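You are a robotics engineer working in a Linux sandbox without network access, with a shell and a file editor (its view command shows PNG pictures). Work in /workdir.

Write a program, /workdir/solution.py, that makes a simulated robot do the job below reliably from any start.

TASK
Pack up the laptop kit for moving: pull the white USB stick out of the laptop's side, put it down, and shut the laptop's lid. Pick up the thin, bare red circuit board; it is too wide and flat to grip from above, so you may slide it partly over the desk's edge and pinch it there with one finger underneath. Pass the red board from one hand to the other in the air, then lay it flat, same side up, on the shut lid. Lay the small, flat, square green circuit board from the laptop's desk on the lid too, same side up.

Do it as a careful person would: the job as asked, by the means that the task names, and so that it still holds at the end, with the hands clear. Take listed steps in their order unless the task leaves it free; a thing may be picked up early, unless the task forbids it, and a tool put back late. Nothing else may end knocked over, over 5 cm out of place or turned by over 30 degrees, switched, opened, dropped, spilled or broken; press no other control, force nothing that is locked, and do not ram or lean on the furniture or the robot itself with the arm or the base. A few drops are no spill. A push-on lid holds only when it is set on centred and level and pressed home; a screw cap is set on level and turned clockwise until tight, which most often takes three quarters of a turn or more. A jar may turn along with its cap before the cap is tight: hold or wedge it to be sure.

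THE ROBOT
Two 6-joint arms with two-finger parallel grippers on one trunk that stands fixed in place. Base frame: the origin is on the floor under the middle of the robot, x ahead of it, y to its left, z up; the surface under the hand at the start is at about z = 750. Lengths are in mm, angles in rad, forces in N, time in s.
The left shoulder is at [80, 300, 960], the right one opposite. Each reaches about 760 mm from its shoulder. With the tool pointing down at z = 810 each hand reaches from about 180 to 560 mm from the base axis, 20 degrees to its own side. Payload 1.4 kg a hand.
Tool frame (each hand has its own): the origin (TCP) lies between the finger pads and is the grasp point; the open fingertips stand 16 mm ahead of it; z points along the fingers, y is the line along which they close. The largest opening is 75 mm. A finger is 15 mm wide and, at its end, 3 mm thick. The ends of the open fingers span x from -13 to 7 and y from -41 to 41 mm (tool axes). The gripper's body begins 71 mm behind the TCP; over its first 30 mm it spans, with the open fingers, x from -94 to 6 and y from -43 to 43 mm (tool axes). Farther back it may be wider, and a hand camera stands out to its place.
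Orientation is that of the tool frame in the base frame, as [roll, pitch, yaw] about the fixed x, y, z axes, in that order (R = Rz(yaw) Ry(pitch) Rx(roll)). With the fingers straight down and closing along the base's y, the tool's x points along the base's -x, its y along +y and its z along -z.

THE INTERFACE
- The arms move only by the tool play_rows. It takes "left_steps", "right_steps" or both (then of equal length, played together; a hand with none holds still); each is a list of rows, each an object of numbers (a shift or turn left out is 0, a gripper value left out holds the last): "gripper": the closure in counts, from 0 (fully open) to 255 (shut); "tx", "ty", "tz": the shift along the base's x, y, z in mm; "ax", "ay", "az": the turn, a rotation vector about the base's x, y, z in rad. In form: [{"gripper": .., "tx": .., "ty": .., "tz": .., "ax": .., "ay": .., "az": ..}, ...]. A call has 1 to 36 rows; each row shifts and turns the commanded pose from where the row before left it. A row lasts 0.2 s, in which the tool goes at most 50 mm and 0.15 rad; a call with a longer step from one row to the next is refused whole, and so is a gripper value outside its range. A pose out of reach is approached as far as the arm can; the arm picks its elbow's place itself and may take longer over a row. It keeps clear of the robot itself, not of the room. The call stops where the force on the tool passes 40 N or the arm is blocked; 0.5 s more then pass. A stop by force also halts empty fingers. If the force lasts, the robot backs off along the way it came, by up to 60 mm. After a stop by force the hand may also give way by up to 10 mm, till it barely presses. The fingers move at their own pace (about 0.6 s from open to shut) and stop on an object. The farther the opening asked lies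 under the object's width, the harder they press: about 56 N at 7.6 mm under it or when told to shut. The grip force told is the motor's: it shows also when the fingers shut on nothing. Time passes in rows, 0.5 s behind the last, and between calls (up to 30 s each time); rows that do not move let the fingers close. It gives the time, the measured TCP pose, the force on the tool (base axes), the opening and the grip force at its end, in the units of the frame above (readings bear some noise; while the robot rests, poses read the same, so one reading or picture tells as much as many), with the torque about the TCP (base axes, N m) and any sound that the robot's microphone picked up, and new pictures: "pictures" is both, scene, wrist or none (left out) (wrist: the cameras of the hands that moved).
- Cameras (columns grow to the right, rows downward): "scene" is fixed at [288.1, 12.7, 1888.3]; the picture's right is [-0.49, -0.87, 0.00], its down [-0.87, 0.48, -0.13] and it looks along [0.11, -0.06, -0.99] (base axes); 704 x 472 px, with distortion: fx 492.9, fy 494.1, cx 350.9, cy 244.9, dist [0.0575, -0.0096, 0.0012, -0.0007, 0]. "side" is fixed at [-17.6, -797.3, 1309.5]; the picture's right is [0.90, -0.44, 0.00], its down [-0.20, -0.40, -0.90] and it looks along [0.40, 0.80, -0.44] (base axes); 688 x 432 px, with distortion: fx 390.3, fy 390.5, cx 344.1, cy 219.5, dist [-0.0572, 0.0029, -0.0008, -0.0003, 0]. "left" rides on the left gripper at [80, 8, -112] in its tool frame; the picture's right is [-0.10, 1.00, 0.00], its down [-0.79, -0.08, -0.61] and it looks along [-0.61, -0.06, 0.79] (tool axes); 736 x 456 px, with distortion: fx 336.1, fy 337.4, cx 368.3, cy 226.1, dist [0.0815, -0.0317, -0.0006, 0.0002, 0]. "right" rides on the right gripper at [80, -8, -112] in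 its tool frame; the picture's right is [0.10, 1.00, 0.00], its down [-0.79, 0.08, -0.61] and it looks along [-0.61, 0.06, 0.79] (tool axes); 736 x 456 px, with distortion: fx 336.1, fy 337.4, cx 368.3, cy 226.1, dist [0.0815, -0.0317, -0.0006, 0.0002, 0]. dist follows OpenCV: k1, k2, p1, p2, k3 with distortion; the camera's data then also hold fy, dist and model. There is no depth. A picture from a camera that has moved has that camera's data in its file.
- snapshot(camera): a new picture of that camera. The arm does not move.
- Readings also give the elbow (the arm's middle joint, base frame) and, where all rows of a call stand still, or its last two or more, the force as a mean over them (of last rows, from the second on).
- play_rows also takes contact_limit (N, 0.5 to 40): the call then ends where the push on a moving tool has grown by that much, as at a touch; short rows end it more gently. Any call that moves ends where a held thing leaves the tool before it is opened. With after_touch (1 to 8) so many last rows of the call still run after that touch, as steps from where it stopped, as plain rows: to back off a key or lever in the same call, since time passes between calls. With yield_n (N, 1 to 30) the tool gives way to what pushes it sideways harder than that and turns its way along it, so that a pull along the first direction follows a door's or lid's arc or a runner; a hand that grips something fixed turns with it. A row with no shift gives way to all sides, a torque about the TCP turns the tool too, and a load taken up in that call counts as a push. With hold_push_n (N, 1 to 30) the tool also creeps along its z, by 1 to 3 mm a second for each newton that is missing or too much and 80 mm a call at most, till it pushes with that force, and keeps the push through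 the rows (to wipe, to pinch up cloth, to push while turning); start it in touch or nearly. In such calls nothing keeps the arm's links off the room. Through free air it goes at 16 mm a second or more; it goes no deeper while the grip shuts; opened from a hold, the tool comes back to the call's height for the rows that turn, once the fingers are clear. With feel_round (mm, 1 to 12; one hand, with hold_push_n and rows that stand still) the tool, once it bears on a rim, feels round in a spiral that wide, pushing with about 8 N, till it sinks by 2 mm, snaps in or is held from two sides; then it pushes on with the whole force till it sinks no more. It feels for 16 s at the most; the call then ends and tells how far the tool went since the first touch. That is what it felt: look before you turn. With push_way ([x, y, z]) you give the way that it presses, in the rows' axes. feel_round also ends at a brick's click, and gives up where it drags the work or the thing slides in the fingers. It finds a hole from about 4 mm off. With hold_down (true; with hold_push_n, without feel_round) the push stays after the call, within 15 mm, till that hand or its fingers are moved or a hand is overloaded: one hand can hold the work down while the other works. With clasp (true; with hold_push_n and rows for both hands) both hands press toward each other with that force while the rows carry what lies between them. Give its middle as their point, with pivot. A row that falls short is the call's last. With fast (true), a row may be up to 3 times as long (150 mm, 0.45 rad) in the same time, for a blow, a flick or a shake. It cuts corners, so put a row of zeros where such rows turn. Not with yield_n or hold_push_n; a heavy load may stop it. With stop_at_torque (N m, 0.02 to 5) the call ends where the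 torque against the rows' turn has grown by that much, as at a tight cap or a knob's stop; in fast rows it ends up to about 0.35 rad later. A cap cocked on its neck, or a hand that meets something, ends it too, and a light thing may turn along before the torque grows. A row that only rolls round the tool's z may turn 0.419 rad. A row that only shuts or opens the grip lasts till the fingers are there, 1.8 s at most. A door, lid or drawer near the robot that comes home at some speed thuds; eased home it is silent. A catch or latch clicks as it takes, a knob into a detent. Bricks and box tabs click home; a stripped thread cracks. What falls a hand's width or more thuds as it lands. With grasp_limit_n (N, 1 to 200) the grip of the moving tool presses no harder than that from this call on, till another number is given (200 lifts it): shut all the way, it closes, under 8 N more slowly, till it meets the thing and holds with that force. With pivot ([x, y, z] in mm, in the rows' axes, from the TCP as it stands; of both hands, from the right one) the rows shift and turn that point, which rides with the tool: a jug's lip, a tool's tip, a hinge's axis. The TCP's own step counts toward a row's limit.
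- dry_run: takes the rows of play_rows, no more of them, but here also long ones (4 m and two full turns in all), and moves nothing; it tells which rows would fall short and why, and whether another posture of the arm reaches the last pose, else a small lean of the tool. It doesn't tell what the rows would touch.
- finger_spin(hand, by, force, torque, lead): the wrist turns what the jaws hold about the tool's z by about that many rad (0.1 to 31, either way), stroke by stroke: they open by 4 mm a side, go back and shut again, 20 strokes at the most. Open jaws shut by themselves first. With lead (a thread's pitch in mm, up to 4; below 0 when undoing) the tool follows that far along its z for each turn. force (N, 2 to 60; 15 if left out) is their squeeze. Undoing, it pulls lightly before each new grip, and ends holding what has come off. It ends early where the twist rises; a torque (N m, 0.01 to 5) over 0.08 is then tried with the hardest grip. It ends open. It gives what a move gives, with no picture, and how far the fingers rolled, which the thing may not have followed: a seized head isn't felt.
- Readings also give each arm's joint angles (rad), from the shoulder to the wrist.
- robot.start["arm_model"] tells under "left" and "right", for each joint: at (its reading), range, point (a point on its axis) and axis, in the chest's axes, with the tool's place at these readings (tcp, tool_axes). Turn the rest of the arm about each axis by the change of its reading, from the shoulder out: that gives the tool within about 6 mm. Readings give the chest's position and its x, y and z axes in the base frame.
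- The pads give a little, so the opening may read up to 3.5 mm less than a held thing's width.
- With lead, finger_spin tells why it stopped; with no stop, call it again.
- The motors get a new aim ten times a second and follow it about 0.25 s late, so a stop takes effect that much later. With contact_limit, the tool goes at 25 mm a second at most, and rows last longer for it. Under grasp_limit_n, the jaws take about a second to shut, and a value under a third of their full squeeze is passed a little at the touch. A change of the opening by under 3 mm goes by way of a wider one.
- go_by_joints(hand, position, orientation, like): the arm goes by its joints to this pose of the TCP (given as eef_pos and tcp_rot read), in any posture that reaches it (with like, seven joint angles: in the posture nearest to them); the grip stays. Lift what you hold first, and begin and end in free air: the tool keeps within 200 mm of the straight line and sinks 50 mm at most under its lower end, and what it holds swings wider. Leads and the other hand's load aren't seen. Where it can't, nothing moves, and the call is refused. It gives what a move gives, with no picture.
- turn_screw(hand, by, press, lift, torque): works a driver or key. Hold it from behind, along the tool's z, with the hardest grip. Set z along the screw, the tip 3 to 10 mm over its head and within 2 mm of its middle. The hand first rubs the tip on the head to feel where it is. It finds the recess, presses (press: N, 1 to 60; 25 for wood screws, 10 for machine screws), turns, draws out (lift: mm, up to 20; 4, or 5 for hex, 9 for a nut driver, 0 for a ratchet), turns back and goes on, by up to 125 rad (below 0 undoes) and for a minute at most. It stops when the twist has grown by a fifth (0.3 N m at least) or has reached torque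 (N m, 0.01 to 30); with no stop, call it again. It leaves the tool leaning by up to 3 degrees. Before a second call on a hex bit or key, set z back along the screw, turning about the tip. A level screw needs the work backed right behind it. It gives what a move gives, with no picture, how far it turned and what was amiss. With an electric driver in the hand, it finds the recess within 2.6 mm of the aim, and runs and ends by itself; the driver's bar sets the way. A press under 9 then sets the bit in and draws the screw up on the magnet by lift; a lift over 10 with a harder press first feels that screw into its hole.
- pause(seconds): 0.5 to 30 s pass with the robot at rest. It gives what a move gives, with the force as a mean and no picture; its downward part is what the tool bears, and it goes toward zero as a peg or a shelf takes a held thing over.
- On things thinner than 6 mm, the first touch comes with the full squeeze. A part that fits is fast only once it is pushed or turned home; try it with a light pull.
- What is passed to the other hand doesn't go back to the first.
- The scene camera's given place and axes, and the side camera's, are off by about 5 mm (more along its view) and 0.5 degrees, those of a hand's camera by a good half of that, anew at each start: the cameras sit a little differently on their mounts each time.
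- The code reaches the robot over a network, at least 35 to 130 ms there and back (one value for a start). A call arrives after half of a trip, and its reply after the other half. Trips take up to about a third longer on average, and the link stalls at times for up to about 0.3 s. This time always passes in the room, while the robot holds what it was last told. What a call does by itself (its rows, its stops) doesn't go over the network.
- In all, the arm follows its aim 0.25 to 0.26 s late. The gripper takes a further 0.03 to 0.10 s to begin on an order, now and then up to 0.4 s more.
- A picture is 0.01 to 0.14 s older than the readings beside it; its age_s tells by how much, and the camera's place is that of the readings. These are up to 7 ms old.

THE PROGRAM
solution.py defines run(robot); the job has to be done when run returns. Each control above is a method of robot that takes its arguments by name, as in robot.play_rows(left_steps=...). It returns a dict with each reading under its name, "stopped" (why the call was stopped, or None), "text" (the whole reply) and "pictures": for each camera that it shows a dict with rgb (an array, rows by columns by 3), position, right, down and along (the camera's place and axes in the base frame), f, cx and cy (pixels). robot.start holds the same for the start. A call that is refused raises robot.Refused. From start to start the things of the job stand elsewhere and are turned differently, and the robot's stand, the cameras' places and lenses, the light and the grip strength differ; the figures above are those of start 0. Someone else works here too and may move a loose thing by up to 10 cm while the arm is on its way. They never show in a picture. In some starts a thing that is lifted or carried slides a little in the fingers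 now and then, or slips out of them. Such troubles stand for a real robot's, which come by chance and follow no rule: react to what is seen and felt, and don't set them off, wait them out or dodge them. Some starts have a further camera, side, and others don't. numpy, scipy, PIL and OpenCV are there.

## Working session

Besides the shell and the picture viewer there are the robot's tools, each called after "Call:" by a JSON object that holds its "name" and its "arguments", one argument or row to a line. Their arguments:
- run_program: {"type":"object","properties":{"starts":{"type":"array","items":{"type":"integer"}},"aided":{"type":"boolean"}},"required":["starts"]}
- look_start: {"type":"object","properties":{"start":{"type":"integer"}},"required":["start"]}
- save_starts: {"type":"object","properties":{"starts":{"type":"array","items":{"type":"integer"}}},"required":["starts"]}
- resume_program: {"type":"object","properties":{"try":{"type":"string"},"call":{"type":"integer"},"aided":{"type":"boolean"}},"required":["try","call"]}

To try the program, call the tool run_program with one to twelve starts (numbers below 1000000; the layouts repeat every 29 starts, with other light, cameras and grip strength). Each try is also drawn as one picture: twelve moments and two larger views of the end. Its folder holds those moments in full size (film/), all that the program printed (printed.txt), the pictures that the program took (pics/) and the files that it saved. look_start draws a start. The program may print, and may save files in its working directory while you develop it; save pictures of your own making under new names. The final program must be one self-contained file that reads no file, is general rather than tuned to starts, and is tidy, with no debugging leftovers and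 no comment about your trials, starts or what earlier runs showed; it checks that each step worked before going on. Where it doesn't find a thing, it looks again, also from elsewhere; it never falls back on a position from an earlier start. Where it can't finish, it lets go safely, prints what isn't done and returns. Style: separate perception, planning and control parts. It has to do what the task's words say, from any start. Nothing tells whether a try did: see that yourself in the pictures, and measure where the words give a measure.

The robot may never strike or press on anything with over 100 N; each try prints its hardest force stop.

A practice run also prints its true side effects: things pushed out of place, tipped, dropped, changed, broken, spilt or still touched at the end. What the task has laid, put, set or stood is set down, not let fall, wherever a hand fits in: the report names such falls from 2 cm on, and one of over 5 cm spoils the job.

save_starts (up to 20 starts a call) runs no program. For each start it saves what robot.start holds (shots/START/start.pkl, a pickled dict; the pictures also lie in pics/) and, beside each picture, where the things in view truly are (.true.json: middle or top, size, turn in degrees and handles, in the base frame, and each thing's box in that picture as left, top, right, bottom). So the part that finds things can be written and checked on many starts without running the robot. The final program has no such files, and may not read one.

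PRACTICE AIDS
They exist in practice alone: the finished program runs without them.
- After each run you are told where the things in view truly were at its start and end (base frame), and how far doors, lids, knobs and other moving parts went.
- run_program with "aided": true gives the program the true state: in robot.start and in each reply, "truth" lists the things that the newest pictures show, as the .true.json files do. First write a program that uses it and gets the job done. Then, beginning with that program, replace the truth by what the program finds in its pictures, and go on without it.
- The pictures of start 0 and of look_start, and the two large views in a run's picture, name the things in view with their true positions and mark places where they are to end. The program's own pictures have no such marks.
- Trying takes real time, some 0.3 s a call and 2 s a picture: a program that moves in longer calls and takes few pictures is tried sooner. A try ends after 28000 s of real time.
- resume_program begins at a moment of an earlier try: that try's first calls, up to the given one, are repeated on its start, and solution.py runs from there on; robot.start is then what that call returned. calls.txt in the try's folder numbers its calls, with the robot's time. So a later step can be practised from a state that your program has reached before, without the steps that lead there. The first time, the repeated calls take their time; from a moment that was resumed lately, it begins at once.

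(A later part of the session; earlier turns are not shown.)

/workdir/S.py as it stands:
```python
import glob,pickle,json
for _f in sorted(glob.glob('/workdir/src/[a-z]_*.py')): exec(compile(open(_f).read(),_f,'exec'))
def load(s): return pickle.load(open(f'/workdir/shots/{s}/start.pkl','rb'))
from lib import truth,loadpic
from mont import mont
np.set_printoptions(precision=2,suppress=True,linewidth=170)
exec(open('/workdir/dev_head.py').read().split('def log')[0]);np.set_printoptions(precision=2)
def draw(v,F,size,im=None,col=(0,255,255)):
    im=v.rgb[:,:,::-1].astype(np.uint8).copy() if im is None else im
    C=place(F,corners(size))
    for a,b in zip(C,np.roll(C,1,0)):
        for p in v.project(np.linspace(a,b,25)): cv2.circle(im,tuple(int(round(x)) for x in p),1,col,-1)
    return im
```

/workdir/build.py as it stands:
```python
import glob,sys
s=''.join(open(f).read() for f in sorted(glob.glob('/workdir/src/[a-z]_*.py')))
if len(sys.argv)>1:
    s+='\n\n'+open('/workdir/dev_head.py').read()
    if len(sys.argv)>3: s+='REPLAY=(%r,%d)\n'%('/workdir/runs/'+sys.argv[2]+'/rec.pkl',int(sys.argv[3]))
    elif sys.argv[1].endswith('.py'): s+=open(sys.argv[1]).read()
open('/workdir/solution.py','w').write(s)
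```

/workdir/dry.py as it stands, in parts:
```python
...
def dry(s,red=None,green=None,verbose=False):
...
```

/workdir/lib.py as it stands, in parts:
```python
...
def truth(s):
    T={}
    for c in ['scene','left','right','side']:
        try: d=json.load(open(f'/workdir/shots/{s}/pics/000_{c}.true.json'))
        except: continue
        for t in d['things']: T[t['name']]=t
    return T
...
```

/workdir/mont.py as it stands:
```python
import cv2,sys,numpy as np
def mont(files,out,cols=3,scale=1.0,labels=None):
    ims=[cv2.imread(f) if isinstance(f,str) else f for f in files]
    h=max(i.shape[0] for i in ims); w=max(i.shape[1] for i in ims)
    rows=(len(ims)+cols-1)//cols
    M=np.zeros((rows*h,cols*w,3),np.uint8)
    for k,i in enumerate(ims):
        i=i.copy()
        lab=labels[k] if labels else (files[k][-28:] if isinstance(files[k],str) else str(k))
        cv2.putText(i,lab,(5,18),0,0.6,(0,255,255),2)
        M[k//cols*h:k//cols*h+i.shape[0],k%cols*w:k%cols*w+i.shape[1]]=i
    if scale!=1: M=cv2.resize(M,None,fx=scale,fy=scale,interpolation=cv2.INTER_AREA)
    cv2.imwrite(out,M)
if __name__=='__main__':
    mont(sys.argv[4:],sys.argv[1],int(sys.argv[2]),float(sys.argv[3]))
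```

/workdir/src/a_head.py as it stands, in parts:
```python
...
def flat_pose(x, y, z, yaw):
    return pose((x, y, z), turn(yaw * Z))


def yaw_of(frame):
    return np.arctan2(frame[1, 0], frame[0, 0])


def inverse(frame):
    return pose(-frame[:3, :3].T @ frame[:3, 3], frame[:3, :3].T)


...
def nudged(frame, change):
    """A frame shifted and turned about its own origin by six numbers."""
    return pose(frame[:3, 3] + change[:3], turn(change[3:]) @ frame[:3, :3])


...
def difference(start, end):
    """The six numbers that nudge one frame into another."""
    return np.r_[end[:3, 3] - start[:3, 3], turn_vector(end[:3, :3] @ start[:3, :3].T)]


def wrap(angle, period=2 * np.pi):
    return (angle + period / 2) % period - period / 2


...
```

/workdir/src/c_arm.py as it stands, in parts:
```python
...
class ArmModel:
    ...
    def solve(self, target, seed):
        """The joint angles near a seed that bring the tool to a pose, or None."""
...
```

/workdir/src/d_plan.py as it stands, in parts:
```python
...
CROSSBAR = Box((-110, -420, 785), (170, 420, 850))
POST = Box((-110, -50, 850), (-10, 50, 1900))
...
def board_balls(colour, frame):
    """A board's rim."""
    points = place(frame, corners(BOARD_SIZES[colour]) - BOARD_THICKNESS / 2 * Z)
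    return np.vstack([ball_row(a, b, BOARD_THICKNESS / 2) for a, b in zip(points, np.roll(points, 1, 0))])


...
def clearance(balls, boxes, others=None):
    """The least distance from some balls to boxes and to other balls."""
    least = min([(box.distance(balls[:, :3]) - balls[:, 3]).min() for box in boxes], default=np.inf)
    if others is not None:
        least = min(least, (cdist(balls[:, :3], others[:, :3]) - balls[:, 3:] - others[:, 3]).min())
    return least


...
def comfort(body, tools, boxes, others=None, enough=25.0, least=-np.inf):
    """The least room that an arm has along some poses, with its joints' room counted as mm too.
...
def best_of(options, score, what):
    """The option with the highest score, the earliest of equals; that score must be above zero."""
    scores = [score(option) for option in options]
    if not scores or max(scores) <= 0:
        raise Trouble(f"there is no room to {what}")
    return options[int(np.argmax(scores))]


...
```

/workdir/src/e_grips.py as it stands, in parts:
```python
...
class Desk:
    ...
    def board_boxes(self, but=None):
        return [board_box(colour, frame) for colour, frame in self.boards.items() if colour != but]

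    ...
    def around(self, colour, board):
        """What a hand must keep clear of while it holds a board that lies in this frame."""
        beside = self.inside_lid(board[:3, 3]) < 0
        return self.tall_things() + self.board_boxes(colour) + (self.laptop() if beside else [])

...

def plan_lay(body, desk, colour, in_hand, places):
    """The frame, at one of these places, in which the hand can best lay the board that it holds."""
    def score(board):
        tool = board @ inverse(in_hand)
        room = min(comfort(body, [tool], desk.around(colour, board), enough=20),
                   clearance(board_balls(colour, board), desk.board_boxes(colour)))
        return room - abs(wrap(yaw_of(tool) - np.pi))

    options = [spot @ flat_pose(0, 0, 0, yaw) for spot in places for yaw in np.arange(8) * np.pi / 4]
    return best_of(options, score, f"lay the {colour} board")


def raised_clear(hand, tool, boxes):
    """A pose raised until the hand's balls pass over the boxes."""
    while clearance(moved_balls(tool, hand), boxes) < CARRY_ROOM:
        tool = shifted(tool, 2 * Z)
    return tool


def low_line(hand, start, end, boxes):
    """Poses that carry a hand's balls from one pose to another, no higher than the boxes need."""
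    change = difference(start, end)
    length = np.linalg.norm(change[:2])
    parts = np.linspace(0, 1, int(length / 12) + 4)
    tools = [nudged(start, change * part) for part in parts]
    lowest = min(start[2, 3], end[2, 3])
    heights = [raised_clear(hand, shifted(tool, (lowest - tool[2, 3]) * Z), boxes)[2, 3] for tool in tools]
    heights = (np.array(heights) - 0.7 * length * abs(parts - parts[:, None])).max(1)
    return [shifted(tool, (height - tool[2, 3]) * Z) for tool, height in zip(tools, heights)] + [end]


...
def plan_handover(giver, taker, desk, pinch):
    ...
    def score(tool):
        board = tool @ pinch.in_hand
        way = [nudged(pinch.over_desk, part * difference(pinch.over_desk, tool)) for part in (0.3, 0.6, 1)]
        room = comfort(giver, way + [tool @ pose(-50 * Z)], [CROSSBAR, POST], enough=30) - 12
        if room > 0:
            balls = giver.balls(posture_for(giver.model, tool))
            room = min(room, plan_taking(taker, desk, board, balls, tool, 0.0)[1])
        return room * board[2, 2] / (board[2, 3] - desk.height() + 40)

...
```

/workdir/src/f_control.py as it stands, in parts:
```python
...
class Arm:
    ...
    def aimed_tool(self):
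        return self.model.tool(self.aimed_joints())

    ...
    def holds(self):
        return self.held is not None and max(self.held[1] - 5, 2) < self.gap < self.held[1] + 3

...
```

```bash
cd /workdir && cat src/g_look.py src/h_job.py dev_head.py
```

```text
# ======================================================================
# Looking about
# ======================================================================

# Places for the left hand from which its camera sees the keyboard: the tool's offset from
# the keyboard's middle, its roll, and its lean about x and y. The right hand mirrors them.
KEYBOARD_VIEWS = [(-140, 230, 100, 0.7, -0.8, 0.0), (-80, 80, 120, 1.1, -0.5, -0.8),
                  (-80, 120, 90, 0.4, 0.6, -0.6), (-20, 150, 100, -0.6, -0.7, 0.0),
                  (-20, 220, 80, -0.9, -0.7, -0.6), (-140, 120, 100, -1.8, 0.5, -0.4),
                  (-30, 120, 90, 1.4, -0.6, 0.2)]
# Places for the right hand from which its camera sees the desk's right part, and further ones,
# which take in the lid too: the tool's x and y, its heading and its forward lean.
DESK_VIEWS = [(250, -340, 0, 0), (335, -340, 0, 0), (400, -340, 0, 0.15)]
FURTHER_VIEWS = [(340, -150, 0.9, 0.45), (410, -200, 1.3, 0.45), (320, -470, 0.4, 0), (320, -230, -0.4, 0)]
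LEVEL_KEYBOARD = [20, 20, 1e-3, 1e-3, 1e-3, 0.1]


class Lookout:
    """Moves the cameras about and keeps the record of the desk up to date."""

    def __init__(self, robot, left, right):
        self.robot, self.left, self.right = robot, left, right
        self.desk = Desk(flat_pose(470, 0, NOMINAL_DESK + DECK_HEIGHT, 0))

    def park(self, arm):
        target = pose((330, 330 * SIDE_SIGN[arm.side], self.desk.height() + 150), DOWN)
        if abs(difference(arm.tool(), target) / np.repeat([10, 0.1], 3)).max() > 1:
            arm.travel(target, self.desk.everything())

    def fixed_view(self, camera):
        return View(self.robot.snapshot(camera=camera)["pictures"][camera])

    def find_laptop(self):
        for camera in ("scene", "side", "left", "right"):
            if camera in self.robot.start["pictures"]:
                outline = find_keyboard(self.fixed_view(camera), self.desk.keyboard, (200, 250), 0.5, LEVEL_KEYBOARD)
                if outline is not None:
                    return outline.frame
        raise Trouble("the laptop's keyboard is not seen")

    def tour_keyboard(self, arm):
        """The hand camera's views of the keyboard, each with the joints' readings."""
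        sign, shots = SIDE_SIGN[arm.side], []
        arm.set_gap(FULL_GAP)
        for x, y, z, roll, lean_x, lean_y in KEYBOARD_VIEWS:
            axes = turn((sign * lean_x, lean_y, 0)) @ turn(sign * roll * Z) @ DOWN
            route = arm.route_to(pose(self.desk.keyboard[:3, 3] + (x, sign * y, z), axes), self.desk.everything())
            if route is not None:
                arm.follow(route)
                shots.append((arm.look(), arm.readings))
        self.park(arm)
        return shots

    def sight_fingers(self, arm, views, calibration):
        """Give the calibration the fingertips as the hand's camera sees them."""
        view = View(self.robot.start["pictures"][arm.side], arm.model.mount)
        brightest = finger_silhouette(views + [view])
        for tip in (FINGERTIP, FINGERTIP * [1, -1, 1]):
            pixel = find_fingertip(brightest, view.project(tip))
            if pixel is not None:
                calibration.add_fingertip(arm.side, tip, view.bearings(pixel)[0])

    def calibrate(self):
        """Find where the laptop truly is, and with it the errors of both arms."""
        desk, arms = self.desk, (self.left, self.right)
        desk.keyboard = self.find_laptop()
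        shots = {arm: self.tour_keyboard(arm) for arm in arms}
        calibration = Calibration({arm.side: arm.model for arm in arms}, desk.keyboard)
        for arm in arms:
            self.sight_fingers(arm, [view for view, _ in shots[arm]], calibration)
        for reach, yaw_range, freedom in (((60, 60), 0.15, [20, 20, 20, 0.1, 0.1, 0.1]),
                                          ((9, 9), 0.0, [4, 4, 4, 0.015, 0.015, 0.015])):
            calibration.sightings = []
            for arm in arms:
                for view, readings in shots[arm]:
                    view.frame = arm.model.tool(arm.model.true_joints(readings)) @ arm.model.mount
                    outline = find_keyboard(view, calibration.keyboard, reach, yaw_range, freedom)
                    if outline is not None:
                        calibration.add_keyboard(arm.side, readings, outline.rays)
            calibration.fit_without_strays()
        if min(calibration.count(arm.side) for arm in arms) < 4:
            raise Trouble("the hands' cameras did not see the keyboard well enough")
        desk.keyboard = calibration.keyboard

    def find_stick(self):
        """The stick's frame, in its port or on the desk beside the laptop."""
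        arm, desk = self.left, self.desk
        arm.set_gap(FULL_GAP)
        for out, height in ((10, 45), (50, 70), (-20, 90)):
            arm.travel(shifted(stick_grip(desk.at_port(out)), height * Z), desk.everything())
            stick = find_stick(arm.look(), desk.at_port(30), (45, 90), 0.5)
            if stick is not None:
                return stick
        raise Trouble("the white stick is not seen")

    def keyboard_shows(self):
        return find_keyboard(self.fixed_view("scene"), self.desk.keyboard, (30, 30), 0.05, LEVEL_KEYBOARD) is not None

    def spot_board(self, view, colour):
        """The outline of a board that lies flat on the desk or on the lid, or None."""
        desk = self.desk
        for level, reach, on_lid in ((desk.on_desk(365, -330), (165, 260), False), (desk.on_lid(), (125, 180), True)):
            outline = find_board(view, colour, level, reach)
            if outline is not None and (desk.inside_lid(outline.frame[:3, 3]) > 0) == on_lid:
                return outline
        return None

    def survey(self, *wanted):
        """Find the boards, the desk's edge and the bare places on the desk's right part."""
        arm, desk = self.right, self.desk
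        views, outlines = [], {}
        arm.set_gap(FULL_GAP)
        for x, y, heading, lean in DESK_VIEWS + FURTHER_VIEWS:
            axes = turn(heading * Z) @ turn(-lean * Y) @ DOWN
            arm.travel(pose((x, y, desk.height() + 205), axes), desk.everything())
            views.append(arm.look())
            for colour in BOARD_SIZES:
                outline = self.spot_board(views[-1], colour)
                if outline is not None and outline.outweighs(outlines.get(colour)):
                    outlines[colour], desk.boards[colour] = outline, outline.frame
            if desk.edge is None:
                front = desk.keyboard[0, 3] + DECK_FRONT
                desk.edge = find_desk_edge(views[-1], desk.height(), (175, front - 30), (-560, -150))
            missing = [f"the {colour} board" for colour in wanted if colour not in outlines]
            missing += ["the desk's edge"] * (desk.edge is None)
            if len(views) >= len(DESK_VIEWS) and not missing:
                points = grid_points(np.arange(180, 640, 4.0), np.arange(-660, -60, 4.0)) + desk.height() * Z
                desk.map_things(points, *find_clutter(views, points))
                return
        raise Trouble(f"{missing[0]} is not seen")

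    def still_there(self, colour):
        """Whether the scene camera shows a board where it was last seen."""
        view, board = self.fixed_view("scene"), self.desk.boards[colour]
        return search_rectangle(view, BOARD_LIKENESS[colour](view), BOARD_SIZES[colour], board, (20, 20), [0])[1] > 0.3

    def check_board(self, arm, colour, expected):
        """Measure from close by a board that should lie in this frame."""
        outline = find_board(arm.look(), colour, expected, (30, 30))
        if outline is None:
            raise Trouble(f"the {colour} board is not where it should be")
        self.desk.boards[colour] = aligned(outline.frame, expected)
        return self.desk.boards[colour]


# ======================================================================
# The job
# ======================================================================

ATTEMPTS = 6
STICK_OUT = 45.0


class Job:
    """The steps. Each one checks its result, and can be begun anew from wherever things stand."""

    def __init__(self, robot):
        self.robot = robot
        self.left, self.right = Arm(robot, "left"), Arm(robot, "right")
        self.left.partner, self.right.partner = self.right, self.left
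        self.lookout = Lookout(robot, self.left, self.right)
        self.desk = self.lookout.desk
        self.offer, self.pinched = None, False

    def unplug_stick(self):
        arm, desk = self.left, self.desk
        stick = self.lookout.find_stick()
        if desk.drawn_out(stick) < STICK_OUT / 2:
            grip, outward = stick_grip(stick), desk.keyboard[:3, 1]
            arm.set_gap(STICK[1] + 22)
            arm.glide(shifted(grip, 22 * Z))
            arm.settle()
            arm.glide(grip, step=8)
            arm.grip("white stick", STICK[1])
            for pull in (20, 32, 44, 56):
                arm.glide(shifted(grip, pull * outward), step=4)
                if difference(grip, arm.tool())[:3] @ outward > 18:
                    break
            else:
                raise Trouble("the stick does not come out")
            arm.glide(shifted(grip, STICK_OUT * outward), step=6)
            self.set_down(arm)
            if desk.drawn_out(self.lookout.find_stick()) < STICK_OUT / 2:
                raise Trouble("the stick is still at its port")

    def shut_lid(self):
        arm, desk = self.left, self.desk
        arm.set_gap(0)
        (beside, behind), arc = plan_lid(arm.body, desk)
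        arm.travel(beside, desk.everything())
        arm.glide(behind)
        desk.lid_angles = np.linspace(0, LID_STOP, 7)
        arm.glide(*arc[:-2], step=12)
        arm.glide(*arc[-2:], shifted(arc[-1], -13 * Z), step=5)
        ajar = self.height_above_support(arm)
        arm.glide(shifted(arc[-1], 60 * Z))
        if abs(ajar) > 6:
            raise Trouble("the fingers did not come to rest on a shut lid")
        desk.lid_angles = [0.0]
        self.lookout.park(arm)
        if self.lookout.keyboard_shows():
            desk.lid_angles = np.linspace(0, LID_STOP, 7)
            raise Trouble("the lid is still open")

    def pass_red(self):
        """Take up the red board with the right hand and give it to the left."""
        if not self.pinched:
            self.lookout.survey("red", "green")
            self.slide_red()
            self.pinch_red()
        self.hand_over()

    def slide_red(self):
        arm, desk = self.right, self.desk
        goal = plan_pinch(arm.body, desk, [desk.overhanging(y) for y in (-425, -410, -440, -395, -455)]).board
        slide = plan_slide(arm.body, desk, goal)
        if clearance(slide.swept(), desk.board_boxes("red")) < 12:
            spot = free_spot(desk, slide.swept())
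            self.pick_up(arm, "green")
            self.put_down(arm, "green", [spot])
        board = self.take(arm, "red", slide.grip, slide.boards[0])
        if desk.inside_lid(board[:3, 3]) > 0:
            self.carry(arm, "red", slide.grip.tool(goal))
        else:
            arm.glide(*[shifted(tool, 1.5 * Z) for tool in Slide(board, goal).tools], step=10)
        self.set_down(arm, opening=False)
        arm.check_hold()
        self.let_go(arm)
        self.lookout.check_board(arm, "red", goal)

    def pinch_red(self):
        arm, desk = self.right, self.desk
        if not 5 < desk.inside_edge(desk.boards["red"][:3, 3]) < 22:
            raise Trouble("the red board does not overhang as it should")
        pinch = plan_pinch(arm.body, desk, [desk.boards["red"]])
        self.offer = plan_handover(arm.body, self.left.body, desk, pinch)
        arm.set_gap(PINCH_GAP)
        arm.travel(pinch.before, desk.everything())
        arm.settle()
        arm.glide(pinch.around, step=10)
        arm.glide(shifted(pinch.around, 4 * Z), step=10)
        arm.grip("red board", BOARD_THICKNESS)
        self.note_load(arm, "red", pinch.in_hand)
        arm.glide(pinch.lifted, pinch.over_desk, step=12)
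        arm.check_hold()
        self.pinched = True

    def hand_over(self):
        giver, taker, desk = self.right, self.left, self.desk
        self.carry(giver, "red", self.offer)
        board = giver.tool() @ giver.in_hand
        taker.set_gap(FULL_GAP)
        taker.travel(self.taking_grip(board).tool(board) @ pose(-50 * Z), desk.everything())
        outline = find_board(taker.look(), "red", board, (30, 30), IN_THE_AIR)
        giver.check_hold()
        if outline is None:
            raise Trouble("the left hand does not see the red board")
        board = aligned(outline.frame, board)
        grip = self.taking_grip(board)
        self.close_on(taker, "red", grip, board)
        giver.check_hold()
        giver.release(30)
        self.pinched = False
        giver.glide(giver.aimed_tool() @ pose(-50 * Z), step=12)

    def taking_grip(self, board):
        giver = self.right
        balls = giver.body.opened(30).balls(giver.joints())[:-len(giver.body.load)]
        grip, _ = plan_taking(self.left.body, self.desk, board, balls, giver.tool(), 0.0)
        if grip is None:
            raise Trouble("there is no room for the left hand to take the board")
        return grip

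    def lay_board(self, arm, colour):
        """Lay a board on the hand's own half of the lid."""
        desk, sign = self.desk, SIDE_SIGN[arm.side]
        if not arm.holds() and not self.pinched:
            self.lookout.park(self.left)
            self.lookout.survey(colour)
            if desk.is_laid(colour):
                return
            if colour == "green" or desk.inside_lid(desk.boards[colour][:3, 3]) > 0:
                self.lookout.park(arm.partner)
                self.pick_up(arm, colour)
        if not arm.holds():
            self.pass_red()
        self.put_down(arm, colour, [desk.on_lid(x, sign * y) for y in (55, 100, 15) for x in (-15, -45)])
        if not desk.is_laid(colour):
            raise Trouble(f"the {colour} board does not lie on the lid")

    def finish(self):
        """Take the hands away, and see that both boards have stayed on the lid."""
        for arm, colour in ((self.left, "red"), (self.right, "green")):
            self.park_hands()
            if colour not in self.desk.boards or not (self.desk.is_laid(colour) and self.lookout.still_there(colour)):
                self.lay_board(arm, colour)
                self.park_hands()

    def park_hands(self):
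        for arm in (self.left, self.right):
            self.lookout.park(arm)

    def take(self, arm, colour, grip, expected):
        """Go to a board that lies in about this frame, measure it and grip it."""
        arm.set_gap(FULL_GAP)
        arm.travel(shifted(grip.tool(expected), 38 * Z), self.desk.everything())
        board = self.lookout.check_board(arm, colour, expected)
        change = difference(expected, board)
        if np.linalg.norm(change[:3]) > 15 or abs(change[5]) > 0.2:
            raise Trouble(f"the {colour} board has moved")
        self.close_on(arm, colour, grip, board)
        return board

    def close_on(self, arm, colour, grip, board):
        first, *others = grip.approach(board)
        if grip.opening < FULL_GAP:
            arm.set_gap(grip.opening)
        arm.glide(first)
        arm.settle()
        for tool in others:
            arm.glide(tool, step=5)
        arm.grip(f"{colour} board", grip.width)
        self.note_load(arm, colour, inverse(grip.on_board))

    def note_load(self, arm, colour, in_hand):
        arm.in_hand, arm.body.load = in_hand, board_balls(colour, in_hand)
        self.desk.boards.pop(colour, None)

    def pick_up(self, arm, colour):
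        self.take(arm, colour, plan_pick(arm.body, self.desk, colour), self.desk.boards[colour])

    def carry(self, arm, colour, target):
        arm.glide(*low_line(arm.body.hand(), arm.aimed_tool(), target, self.desk.below(colour)), step=16)
        arm.check_hold()

    def put_down(self, arm, colour, places):
        board = plan_lay(arm.body, self.desk, colour, arm.in_hand, places)
        self.carry(arm, colour, shifted(board @ inverse(arm.in_hand), 14 * Z))
        self.set_down(arm)
        self.lookout.check_board(arm, colour, board)

    def height_above_support(self, arm, tool=None):
        """How far the fingers and their load are above the desk or the lid."""
        balls = moved_balls(arm.tool() if tool is None else tool, arm.body.hand())
        return (balls[:, 2] - balls[:, 3] - self.desk.support_under(balls[:, :3])).min()

    def set_down(self, arm, opening=True):
        """Lower what a hand holds until it or the fingers bear on what is below."""
        tool = arm.aimed_tool()
        arm.glide(shifted(tool, -(self.height_above_support(arm, tool) + 2) * Z), step=5)
        if opening:
            self.let_go(arm)

    def let_go(self, arm):
        arm.release(min(arm.gap + 18, FULL_GAP))
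        tool = arm.aimed_tool()
        arm.glide(tool @ pose(-12 * Z), step=6)
        arm.glide(tool @ pose(-40 * Z))
        arm.set_gap(FULL_GAP)

    def recover(self, for_good):
        """Bring the hands back to their parking places; a pinched board is kept for another attempt."""
        self.pinched = self.pinched and self.right.holds()
        for arm in (self.left, self.right):
            if arm is self.right and self.pinched and not for_good:
                continue
            try:
                if arm.holds() and not (arm is self.left and self.pinched):
                    self.set_down(arm, opening=False)
                if clearance(arm.balls(), self.desk.everything(), arm.partner.balls()) < 25:
                    self.let_go(arm)
                arm.release()
                self.lookout.park(arm)
            except (Trouble, self.robot.Refused) as trouble:
                print(f"The {arm.side} hand stays where it is: {trouble}.")

    def attempt(self, step):
        for remaining in range(ATTEMPTS, 0, -1):
            try:
                step()
                return True
            except (Trouble, self.robot.Refused) as trouble:
                print(f"Trouble: {trouble}.")
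                self.recover(for_good=remaining == 1)
        return False


def run(robot):
    job = Job(robot)
    steps = {"find the laptop": job.lookout.calibrate,
             "unplug the white stick and put it down": job.unplug_stick,
             "shut the lid": job.shut_lid,
             "pick up the red board and pass it to the other hand": job.pass_red,
             "lay the red board on the lid": lambda: job.lay_board(job.left, "red"),
             "lay the green board on the lid": lambda: job.lay_board(job.right, "green"),
             "take the hands away": job.finish}
    for done, step in enumerate(steps.values()):
        if not job.attempt(step):
            print("Not done: " + "; ".join(list(steps)[done:]) + ".")
            return
    print("The laptop kit is packed.")
# ---- development tracing (not part of the final program)
import pickle, os, time, sys, traceback
np.set_printoptions(precision=1, suppress=True, linewidth=200)
def log(*a):
    with open('log.txt','a') as f: print(*a, file=f)
class Recorder:
    def __init__(self, robot, replay=None, upto=None):
        self.robot=robot; self.Refused=getattr(robot,'Refused',KeyError); self.calls=[]
        self.replay=[] if replay is None else replay['calls'][:upto]
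        self.start=robot.start if replay is None else replay['start']
    def __getattr__(self, name):
        def call(**kw):
            k=len(self.calls)
            if k<len(self.replay):
                n,_,r=self.replay[k]
                assert n==name,(k,n,name)
                if isinstance(r,str): self.calls.append((name,kw,r)); raise self.Refused(r)
            else:
                try: r=getattr(self.robot,name)(**kw)
                except self.Refused as e:
                    self.calls.append((name,kw,str(e))); log('REFUSED',name,e); raise
            self.calls.append((name,kw,r))
            for t in r.get('truth',[]) if r.get('pictures') else []:
                if any(n in t['name'] for n in ('board','stick','laptop lid')):
                    log('      truth',t['name'],t['centre'],t.get('yaw'),t.get('tilt'),t.get('now',''))
            return r
        return call
def _trace():
    play=Arm.play
    def traced(self,rows,**o):
        try: play(self,rows,**o)
        finally:
            names=[f.name for f in traceback.extract_stack()[:-1] if f.name not in('play_commands','follow','attempt','run','_run','<module>','<lambda>','<dictcomp>')][-3:]
            r=self.reply
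            log('#%d'%len(self.robot.calls),'t%.0f'%r['clock'],self.side[0],'/'.join(names),'tool',self.tool()[:3,3],'miss',self.miss()[:3],'F',np.array(r[self.side+'_force']),'gap',self.gap,r['stopped'] or '',r.get('sound') or '')
    Arm.play=traced
    def wrap_(name,show):
        f=globals()[name]
        def g(*a,**k):
            t=time.process_time();r=f(*a,**k);s=show(r,*a,**k)
            if s: log('   ',name,s,'(%.1fs)'%(time.process_time()-t))
            return r
        globals()[name]=g
    def fr(F): return '%s yaw %.1f tilt %.1f'%(F[:3,3],np.degrees(yaw_of(F)),np.degrees(np.arccos(min(1,F[2,2]))))
    wrap_('find_board',lambda r,v,c,p,*a,**k:'%s z%.0f '%(c,p[2,3])+('-' if r is None else fr(r.frame)+' '+str(r.support)))
    wrap_('find_stick',lambda r,*a:'-' if r is None else fr(r))
    wrap_('find_desk_edge',lambda r,*a:'-' if r is None else fr(r))
    wrap_('plan_pinch',lambda r,*a:'dip %.0f at %s'%(np.degrees(r.dip),r.around[:3,3]))
    wrap_('plan_handover',lambda r,*a:str(r[:3,3])+str(r[:3,2]))
    wrap_('free_spot',lambda r,*a:fr(r))
    wrap_('plan_lay',lambda r,*a:fr(r))
    bo=best_of
    def best(options,score,what):
        sc=[]
        def s2(o): sc.append(score(o)); return sc[-1]
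        try: return bo(options,s2,what)
        finally: log('    best_of',what,'%.1f'%max(sc),'n',len(sc),'k',int(np.argmax(sc)))
    globals()['best_of']=best
    fit=Calibration.fit_without_strays
    def fit2(self):
        fit(self); log('    cal',len(self.sightings),len(self.fingertips),self.strays(),fr(self.keyboard))
    Calibration.fit_without_strays=fit2
    mt=Desk.map_things
    def mt2(self,*a):
        mt(self,*a); log('    clutter',[(inverse(b.to_box)[:2,3].round().tolist(),b.half[:2].round().tolist()) for b in self.clutter])
    Desk.map_things=mt2
    rec=Job.recover
    def rec2(self,*a,**k):
        log('!!! TROUBLE',sys.exc_info()[1]); return rec(self,*a,**k)
    Job.recover=rec2
_trace()
_run=run
REPLAY=None
def run(robot):
    r=Recorder(robot,*( (pickle.load(open(REPLAY[0],'rb')),REPLAY[1]) if REPLAY else ()))
    try: _run(r)
    finally:
        pickle.dump({'start':r.start,'calls':r.calls},open('rec.pkl','wb')); log('cpu',time.process_time())
```

```bash
cd /workdir && export OMP_NUM_THREADS=1 && (python3 dry.py 1 4 5 6 7 8 9 11 12 13 14 16 > /tmp/d1.txt 2>&1 &) ; python3 dry.py 17 18 19 20 22 23 24 25 26 27 28 > /tmp/d2.txt 2>&1; sleep 15; cat /tmp/d1.txt /tmp/d2.txt | cut -c1-520
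```

```text
1 ok 9s 806 shut lid 12/0; pinch red 19/10; slide red 24/1; take green 20/1; lay green 20/4; pinch red 19/10; pass 0.15/14; take [ 335. -215.  808.] side 1 lean 0.25; take [ 335. -215.  808.] side 1 lean 0.25; lay red 19/9; take green 20/1; lay green 19/27 {'bar': (37, 'pinch_red'), 'joint': (8, 'shut_lid'), 'arm': (20, 'carry')}
4 ok 8s 840 shut lid 12/2; pinch red 19/10; slide red 25/1; take green 20/0; lay green 20/0; pinch red 19/10; pass 0.15/14; take [ 335. -215.  808.] side 1 lean 0.25; take [ 335. -215.  808.] side 1 lean 0.25; lay red 19/1; take green 20/0; lay green 18/27 {'bar': (37, 'pinch_red'), 'joint': (0, 'park'), 'arm': (20, 'carry')}
5 ok 7s 749 shut lid 12/0; pinch red 19/10; slide red 25/1; pinch red 19/10; pass 0.15/14; take [ 335. -215.  808.] side 1 lean 0.25; take [ 335. -215.  808.] side 1 lean 0.25; lay red 19/9; take green 11/1; lay green 19/27 {'bar': (37, 'pinch_red'), 'joint': (8, 'shut_lid'), 'arm': (20, 'carry')}
6 ok 8s 907 shut lid 12/0; pinch red 20/38; slide red 20/0; pinch red 20/8; pass 0.09/39; take [ 340. -275.  800.] side -1 lean -0.20; take [ 340. -275.  800.] side -1 lean -0.20; lay red 20/4; take green 20/1; lay green 20/12 {'bar': (17, 'pinch_red'), 'joint': (7, 'carry'), 'arm': (18, 'carry')}
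7 ok 8s 849 shut lid 12/0; pinch red 19/10; slide red 24/0; take green 20/2; lay green 20/6; pinch red 19/10; pass 0.16/12; take [ 335. -215.  808.] side 1 lean 0.25; take [ 335. -215.  808.] side 1 lean 0.25; lay red 19/9; take green 20/0; lay green 20/8 {'bar': (37, 'pinch_red'), 'joint': (1, 'park'), 'arm': (20, 'carry')}
8 FAIL the right hand cannot reach its place @<lambda>/lay_board/put_down/carry/glide 8s 759 shut lid 12/2; pinch red 19/10; slide red 23/1; take green 20/0; lay green 19/7; pinch red 19/10; pass 0.15/14; take [ 335. -215.  808.] side 1 lean 0.25; take [ 335. -215.  808.] side 1 lean 0.25; lay red 19/1; take green 20/0; lay green 18/27 {'bar': (37, 'pinch_red'), 'joint': (0, 'park'), 'arm': (20, 'carry')}
9 ok 9s 918 shut lid 12/2; pinch red 19/10; slide red 25/0; take green 20/0; lay green 20/0; pinch red 19/10; pass 0.15/14; take [ 335. -215.  808.] side 1 lean 0.25; take [ 335. -215.  808.] side 1 lean 0.25; lay red 19/1; take green 20/0; lay green 18/27 {'bar': (37, 'pinch_red'), 'joint': (0, 'park'), 'arm': (20, 'carry')}
11 ok 8s 790 shut lid 12/0; pinch red 19/10; slide red 24/1; pinch red 19/10; pass 0.16/12; take [ 335. -215.  808.] side 1 lean 0.25; take [ 335. -215.  808.] side 1 lean 0.25; lay red 19/9; take green 20/0; lay green 20/8 {'bar': (37, 'pinch_red'), 'joint': (1, 'park'), 'arm': (20, 'carry')}
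12 ok 8s 895 shut lid 12/0; pinch red 19/10; slide red 25/1; take green 20/0; lay green 20/0; pinch red 19/10; pass 0.15/14; take [ 335. -215.  808.] side 1 lean 0.25; take [ 335. -215.  808.] side 1 lean 0.25; lay red 19/9; take green 20/0; lay green 19/31 {'bar': (37, 'pinch_red'), 'joint': (8, 'shut_lid'), 'arm': (20, 'carry')}
13 ok 7s 788 shut lid 12/0; pinch red 19/10; slide red 25/1; pinch red 19/10; pass 0.16/12; take [ 335. -215.  808.] side 1 lean 0.25; take [ 335. -215.  808.] side 1 lean 0.25; lay red 19/9; take green 20/0; lay green 20/8 {'bar': (37, 'pinch_red'), 'joint': (1, 'park'), 'arm': (20, 'carry')}
14 ok 8s 848 shut lid 12/0; pinch red 19/10; slide red 24/1; take green 20/0; lay green 20/0; pinch red 19/10; pass 0.15/14; take [ 335. -215.  808.] side 1 lean 0.25; take [ 335. -215.  808.] side 1 lean 0.25; lay red 19/9; take green 20/0; lay green 19/31 {'bar': (37, 'pinch_red'), 'joint': (8, 'shut_lid'), 'arm': (20, 'carry')}
16 ok 8s 864 shut lid 12/0; pinch red 20/38; slide red 24/0; take green 20/0; lay green 20/0; pinch red 20/8; pass 0.09/39; take [ 340. -275.  800.] side -1 lean -0.20; take [ 340. -275.  800.] side -1 lean -0.20; lay red 20/4; take green 20/0; lay green 20/8 {'bar': (17, 'pinch_red'), 'joint': (6, 'close_on'), 'arm': (18, 'carry')}
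17 ok 8s 815 shut lid 12/0; pinch red 20/38; slide red 24/0; pinch red 20/8; pass 0.09/39; take [ 340. -275.  800.] side -1 lean -0.20; take [ 340. -275.  800.] side -1 lean -0.20; lay red 20/4; take green 20/0; lay green 20/8 {'bar': (17, 'pinch_red'), 'joint': (7, 'carry'), 'arm': (18, 'carry')}
18 ok 8s 971 shut lid 12/0; pinch red 20/38; slide red 23/1; take green 20/4; lay green 20/0; pinch red 20/8; pass 0.085/19; take [ 310. -275.  796.] side -1 lean -0.20; take [ 310. -275.  796.] side -1 lean -0.20; lay red 20/4; take green 20/0; lay green 20/0 {'bar': (5, 'close_on'), 'joint': (9, 'hand_over'), 'arm': (9, 'carry')}
19 ok 8s 849 shut lid 12/0; pinch red 19/10; slide red 24/1; take green 20/0; lay green 20/0; pinch red 19/10; pass 0.16/12; take [ 335. -215.  808.] side 1 lean 0.25; take [ 335. -215.  808.] side 1 lean 0.25; lay red 19/9; take green 20/0; lay green 20/8 {'bar': (37, 'pinch_red'), 'joint': (2, 'park'), 'arm': (20, 'carry')}
20 ok 9s 869 shut lid 12/0; pinch red 19/10; slide red 24/0; take green 20/0; lay green 20/0; pinch red 19/10; pass 0.15/14; take [ 335. -215.  808.] side 1 lean 0.25; take [ 335. -215.  808.] side 1 lean 0.25; lay red 19/9; take green 20/0; lay green 19/31 {'bar': (37, 'pinch_red'), 'joint': (8, 'shut_lid'), 'arm': (20, 'carry')}
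22 ok 9s 795 shut lid 12/0; pinch red 19/10; slide red 25/0; take green 20/0; lay green 20/0; pinch red 19/10; pass 0.15/14; take [ 335. -215.  808.] side 1 lean 0.25; take [ 335. -215.  808.] side 1 lean 0.25; lay red 19/9; take green 20/0; lay green 19/31 {'bar': (30, 'close_on'), 'joint': (8, 'shut_lid'), 'arm': (20, 'carry')}
23 ok 8s 856 shut lid 12/0; pinch red 20/38; slide red 23/0; take green 20/7; lay green 20/2; pinch red 20/8; pass 0.072/42; take [ 340. -245.  796.] side 1 lean 0.00; take [ 340. -245.  796.] side 1 lean 0.00; lay red 20/0; take green 20/0; lay green 20/8 {'bar': (17, 'pinch_red'), 'joint': (-1, 'carry'), 'arm': (18, 'carry')}
24 ok 8s 918 shut lid 12/0; pinch red 20/38; slide red 25/0; take green 20/0; lay green 20/0; pinch red 20/8; pass 0.09/39; take [ 340. -275.  800.] side -1 lean -0.20; take [ 340. -275.  800.] side -1 lean -0.20; lay red 20/4; take green 20/0; lay green 20/8 {'bar': (17, 'pinch_red'), 'joint': (6, 'close_on'), 'arm': (18, 'carry')}
25 ok 7s 804 shut lid 12/0; pinch red 20/38; slide red 25/1; pinch red 20/8; pass 0.09/39; take [ 340. -275.  800.] side -1 lean -0.20; take [ 340. -275.  800.] side -1 lean -0.20; lay red 20/4; take green 14/6; lay green 19/5 {'bar': (17, 'pinch_red'), 'joint': (2, 'park'), 'arm': (18, 'carry')}
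26 ok 8s 782 shut lid 12/2; pinch red 19/10; slide red 24/1; pinch red 19/10; pass 0.15/14; take [ 335. -215.  808.] side 1 lean 0.25; take [ 335. -215.  808.] side 1 lean 0.25; lay red 19/1; take green 20/2; lay green 18/25 {'bar': (37, 'pinch_red'), 'joint': (0, 'park'), 'arm': (20, 'carry')}
27 ok 9s 954 shut lid 12/0; pinch red 19/10; slide red 24/1; take green 20/1; lay green 20/4; pinch red 19/10; pass 0.16/12; take [ 335. -215.  808.] side 1 lean 0.25; take [ 335. -215.  808.] side 1 lean 0.25; lay red 19/9; take green 20/1; lay green 20/12 {'bar': (37, 'pinch_red'), 'joint': (1, 'park'), 'arm': (20, 'carry')}
28 ok 7s 782 shut lid 12/0; pinch red 19/10; slide red 24/0; pinch red 19/10; pass 0.16/12; take [ 335. -215.  808.] side 1 lean 0.25; take [ 335. -215.  808.] side 1 lean 0.25; lay red 19/9; take green 20/0; lay green 20/8 {'bar': (37, 'pinch_red'), 'joint': (1, 'park'), 'arm': (20, 'carry')}
```

```bash
cd /workdir && python3 -c "
from S import *
T=truth(0)
for k,v in T.items(): print(k,v.get('centre'),v.get('size'),v.get('yaw'))
"; cat S.py R.py; sed -n 1,60p runs/013_start0/printed.txt; ls runs/013_start0
```

```text
white usb stick [486.0, 249.0, 761.0] [24.0, 9.0, 62.0] 3.0
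laptop lid [661.0, 48.0, 890.0] None None
bare circuit board [373.0, -271.0, 753.0] [100.0, 70.0, 6.0] -64.0
laptop [494.0, 27.0, 761.0] [256.0, 22.0, 382.0] 3.0
control board [359.0, -404.0, 755.0] [60.0, 44.0, 10.0] 150.0
mouse receiver [448.0, 228.0, 761.0] [22.0, 8.0, 24.0] 3.0
phone lead [383.0, 391.0, 758.0] None None
programmer lead [540.0, -266.0, 753.0] None None
laptop charging plug [571.0, 234.0, 761.0] [34.0, 11.0, 22.0] 3.0
upload key [574.0, 201.0, 773.0] None None
phone lead plug [549.0, 475.0, 843.0] [14.0, 7.0, 18.0] -28.0
mouse [590.0, -385.0, 769.0] [120.0, 70.0, 39.0] 0.0
phone charger [549.0, 475.0, 806.0] [34.0, 24.0, 55.0] -28.0
phone lead connector [625.0, 298.0, 753.0] [22.0, 11.0, 6.0] -59.0
mouse wheel [621.0, -385.0, 773.0] None None
plain power strip [592.0, 451.0, 764.0] [255.0, 62.0, 28.0] -28.0
import glob,pickle,json
for _f in sorted(glob.glob('/workdir/src/[a-z]_*.py')): exec(compile(open(_f).read(),_f,'exec'))
def load(s): return pickle.load(open(f'/workdir/shots/{s}/start.pkl','rb'))
from lib import truth,loadpic
from mont import mont
np.set_printoptions(precision=2,suppress=True,linewidth=170)
exec(open('/workdir/dev_head.py').read().split('def log')[0]);np.set_printoptions(precision=2)
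def draw(v,F,size,im=None,col=(0,255,255)):
    im=v.rgb[:,:,::-1].astype(np.uint8).copy() if im is None else im
    C=place(F,corners(size))
    for a,b in zip(C,np.roll(C,1,0)):
        for p in v.project(np.linspace(a,b,25)): cv2.circle(im,tuple(int(round(x)) for x in p),1,col,-1)
    return im
"""Replays a recorded try offline; keeps the views that the program made."""
from S import *
import S,sys
class Stop(Exception): pass
def replay(name,upto=10**6,hook=None):
    rec=pickle.load(open(f'/workdir/runs/{name}/rec.pkl','rb'));views={}
    class Rb:
        start=rec['start'];Refused=KeyError;k=0
        def __getattr__(s,n):
            def call(**kw):
                if s.k>=min(upto,len(rec['calls'])): raise Stop
                m,_,r=rec['calls'][s.k];s.k+=1
                if m!=n: print('diverged',s.k,m,n);raise Stop
                if isinstance(r,str): raise KeyError(r)
                return r
            return call
    rb=Rb();look=Arm.look;init=Job.__init__;J=[]
    def look2(self): v=look(self);views[rb.k]=v;v.reply=self.reply;return v
    def init2(self,r): init(self,r);J.append(self)
    Arm.look=look2;Job.__init__=init2
    try: S.run(rb)
    except Stop: pass
    finally: Arm.look=look;Job.__init__=init
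    return J[0],views
def bgr(v): return v.rgb[:,:,::-1].astype(np.uint8).copy()
def gray(a): return cv2.cvtColor((np.clip(a,0,1)*255).astype(np.uint8),cv2.COLOR_GRAY2BGR)
def views_of(name):
    """The calibrated job, and the hand views of all later calls of a try."""
    rec=pickle.load(open(f'/workdir/runs/{name}/rec.pkl','rb'));calls=rec['calls']
    class Rb:
        start=rec['start'];Refused=KeyError;k=0
        def __getattr__(s,n):
            def call(**kw): s.k+=1;return calls[s.k-1][2]
            return call
    rb=Rb();job=Job(rb);job.lookout.calibrate();V={}
    for k in range(rb.k,len(calls)):
        n,kw,r=calls[k]
        if n=='play_rows' and kw.get('pictures')=='wrist':
            a=job.left if 'left_steps' in kw else job.right;rb.k=k;v=a.look();v.reply=r;v.side=a.side;v.tool=a.tool();V[k+1]=v
    job.calls=calls
    return job,V
The laptop kit is packed.
calls.txt
film
film.png
log.txt
pics
printed.txt
rec.pkl
solution.py
```

```bash
cd /workdir && cat > t40.py <<'E'
from dry import *
import S
sl=S.straight_line
def sl2(model,joints,targets,step=8.0):
    r=sl(model,joints,targets,step)
    if r is None and len(targets)>5:
        print('start',joints,model.limits)
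        for t in targets:
            joints2=model.solve(t,joints)
            print(t[:3,3],np.degrees(yaw_of(t)),joints2)
            if joints2 is not None: joints=joints2
    return r
S.straight_line=sl2
dry(8)
E
python3 t40.py | cut -c1-200 | head -60
```

```text
start [-0.29  0.87  1.48  0.79  1.57  0.49] [[-2.58 -1.54  0.03 -1.54  0.03 -2.06]
 [ 3.02  2.06  3.05  1.54  3.11  2.06]]
[ 451.76 -395.93  780.68] 134.999954433855 [-0.29  0.84  1.47  0.84  1.57  0.49]
[ 451.81 -384.71  780.68] 129.80819098731308 [-0.28  0.82  1.5   0.82  1.57  0.6 ]
[ 451.85 -373.5   780.68] 124.61642754934202 [-0.26  0.8   1.54  0.8   1.57  0.71]
[ 451.9  -362.29  780.68] 119.4246641205837 [-0.24  0.78  1.57  0.79  1.57  0.82]
[ 451.95 -351.08  780.68] 114.23290070146194 [-0.22  0.76  1.61  0.77  1.57  0.93]
[ 452.   -339.86  780.68] 109.04113729217747 [-0.2   0.74  1.64  0.76  1.57  1.04]
[ 452.04 -328.65  780.68] 103.84937389270883 [-0.18  0.73  1.67  0.74  1.57  1.15]
[ 452.09 -317.44  780.68] 98.6576105028203 [-0.15  0.71  1.71  0.73  1.57  1.27]
[ 452.14 -306.23  780.68] 93.4658471220756 [-0.13  0.69  1.74  0.71  1.57  1.38]
[ 452.19 -295.01  780.68] 88.27408374985747 [-0.1   0.68  1.77  0.7   1.57  1.5 ]
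[ 452.23 -283.8   780.68] 83.08232038539201 [-0.07  0.66  1.79  0.69  1.57  1.62]
[ 452.28 -272.59  780.68] 77.89055702777722 [-0.04  0.65  1.82  0.68  1.57  1.74]
[ 452.33 -261.38  780.68] 72.69879367601482 [-0.01  0.64  1.84  0.67  1.57  1.86]
[ 452.38 -250.16  780.68] 67.50703032904394 [0.02 0.62 1.86 0.66 1.57 1.99]
[ 452.42 -238.95  780.68] 62.315266985776006 None
[ 452.47 -227.74  780.68] 57.123503645129375 None
[ 452.52 -216.53  780.68] 51.9317403060627 None
[ 452.57 -205.31  780.68] 46.73997696760597 None
[ 452.61 -194.1   780.68] 41.54821362888814 None
[ 452.66 -182.89  780.68] 36.35645028916067 None
[ 452.71 -171.68  780.68] 31.16468694781593 None
[ 452.76 -160.46  787.13] 25.97292360440027 None
[ 452.8  -149.25  794.98] 20.781160258621156 None
[ 452.85 -138.04  802.83] 15.58939691034825 None
[ 452.9  -126.83  810.68] 10.39763355960848 None
[ 452.95 -115.61  812.68] 5.205870206575437 None
[ 453.   -104.4   812.68] 0.014106851553183496 None
[453.04 -93.19 812.68] -5.177656505044349 None
[453.09 -81.98 812.68] -10.369419862718104 None
[453.14 -70.76 812.68] -15.561183220911838 None
[453.19 -59.55 812.68] -20.752946579041673 None
[453.23 -48.34 812.68] -25.944709936527268 None
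[453.28 -37.12 812.68] -31.13647329282226 None
[453.33 -25.91 812.68] -36.328236647443845 None
[453.38 -14.7  812.68] -41.52 None
[453.38 -14.7  811.7 ] -41.52 None
8 FAIL the right hand cannot reach its place @<lambda>/lay_board/put_down/carry/glide 8s 759 shut lid 12/2; pinch red 19/10; slide red 23/1; take green 20/0; lay green 19/7; pinch red 19/10; pass 0.15
```

```bash
cd /workdir && python3 - <<'E'
import re
p='src/e_grips.py';s=open(p).read()
old=s[s.index('def plan_lay('):s.index('def raised_clear(')]
new='''def plan_lay(body, desk, colour, in_hand, start, places):
    """The frame, at one of these places, in which the hand can best lay the board that it holds."""
    def score(board):
        tool = board @ inverse(in_hand)
        room = min(comfort(body, [tool], desk.around(colour, board), enough=20),
                   clearance(board_balls(colour, board), desk.board_boxes(colour)))
        if room > 0:
            room = min(room, 5 + comfort(body, between(start, tool, 5), [CROSSBAR, POST]))
        return room - abs(wrap(yaw_of(tool) - np.pi))

    options = [spot @ flat_pose(0, 0, 0, yaw) for spot in places for yaw in np.arange(8) * np.pi / 4]
    return best_of(options, score, f"lay the {colour} board")


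'''
s=s.replace(old,new)
s=s.replace('''    change = difference(start, end)
    length = np.linalg.norm(change[:2])
    parts = np.linspace(0, 1, int(length / 12) + 4)
    tools = [nudged(start, change * part) for part in parts]
''','''    length = np.linalg.norm(difference(start, end)[:2])
    tools = between(start, end, int(length / 12) + 4)
    parts = np.linspace(0, 1, len(tools))
''')
s=s.replace('''        way = [nudged(pinch.over_desk, part * difference(pinch.over_desk, tool)) for part in (0.3, 0.6, 1)]
''','''        way = between(pinch.over_desk, tool, 4)[1:]
''')
open(p,'w').write(s)
p='src/a_head.py';s=open(p).read()
s=s.replace('''def wrap(angle''','''def between(start, end, count):
    """Evenly spaced frames from one to another, both included."""
    change = difference(start, end)
    return [nudged(start, change * part) for part in np.linspace(0, 1, count)]


def wrap(angle''')
open(p,'w').write(s)
p='src/h_job.py';s=open(p).read()
s=s.replace("plan_lay(arm.body, self.desk, colour, arm.in_hand, places)","plan_lay(arm.body, self.desk, colour, arm.in_hand, arm.aimed_tool(), places)")
open(p,'w').write(s)
E
export OMP_NUM_THREADS=1; (python3 dry.py 8 4 26 > /tmp/d1.txt 2>&1 &) ; python3 dry.py 18 23 25 > /tmp/d2.txt 2>&1; sleep 5; cat /tmp/d1.txt /tmp/d2.txt | cut -c1-520; python3 build.py dev
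```

```text
8 ok 11s 817 shut lid 12/2; pinch red 19/10; slide red 23/1; take green 20/0; lay green 19/7; pinch red 19/10; pass 0.15/14; take [ 335. -215.  808.] side 1 lean 0.25; take [ 335. -215.  808.] side 1 lean 0.25; lay red 19/1; take green 20/0; lay green 17/31 {'bar': (37, 'pinch_red'), 'joint': (-3, 'park'), 'arm': (20, 'carry')}
4 ok 11s 840 shut lid 12/2; pinch red 19/10; slide red 25/1; take green 20/0; lay green 20/0; pinch red 19/10; pass 0.15/14; take [ 335. -215.  808.] side 1 lean 0.25; take [ 335. -215.  808.] side 1 lean 0.25; lay red 19/1; take green 20/0; lay green 18/27 {'bar': (37, 'pinch_red'), 'joint': (0, 'park'), 'arm': (20, 'carry')}
26 ok 10s 782 shut lid 12/2; pinch red 19/10; slide red 24/1; pinch red 19/10; pass 0.15/14; take [ 335. -215.  808.] side 1 lean 0.25; take [ 335. -215.  808.] side 1 lean 0.25; lay red 19/1; take green 20/2; lay green 18/25 {'bar': (37, 'pinch_red'), 'joint': (0, 'park'), 'arm': (20, 'carry')}
18 ok 12s 971 shut lid 12/0; pinch red 20/38; slide red 23/1; take green 20/4; lay green 20/0; pinch red 20/8; pass 0.1/19; take [ 310. -275.  796.] side -1 lean -0.20; take [ 310. -275.  796.] side -1 lean -0.20; lay red 20/4; take green 20/0; lay green 20/0 {'bar': (5, 'close_on'), 'joint': (9, 'hand_over'), 'arm': (9, 'carry')}
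23 ok 9s 861 shut lid 12/0; pinch red 20/38; slide red 23/0; take green 20/7; lay green 20/2; pinch red 20/8; pass 0.07/39; take [ 340. -275.  800.] side 1 lean 0.25; take [ 340. -275.  800.] side 1 lean 0.25; lay red 20/8; take green 20/0; lay green 20/8 {'bar': (17, 'pinch_red'), 'joint': (2, 'park'), 'arm': (18, 'carry')}
25 ok 10s 804 shut lid 12/0; pinch red 20/38; slide red 25/1; pinch red 20/8; pass 0.085/39; take [ 340. -275.  800.] side -1 lean -0.20; take [ 340. -275.  800.] side -1 lean -0.20; lay red 20/4; take green 14/6; lay green 19/5 {'bar': (17, 'pinch_red'), 'joint': (2, 'park'), 'arm': (18, 'carry')}
```

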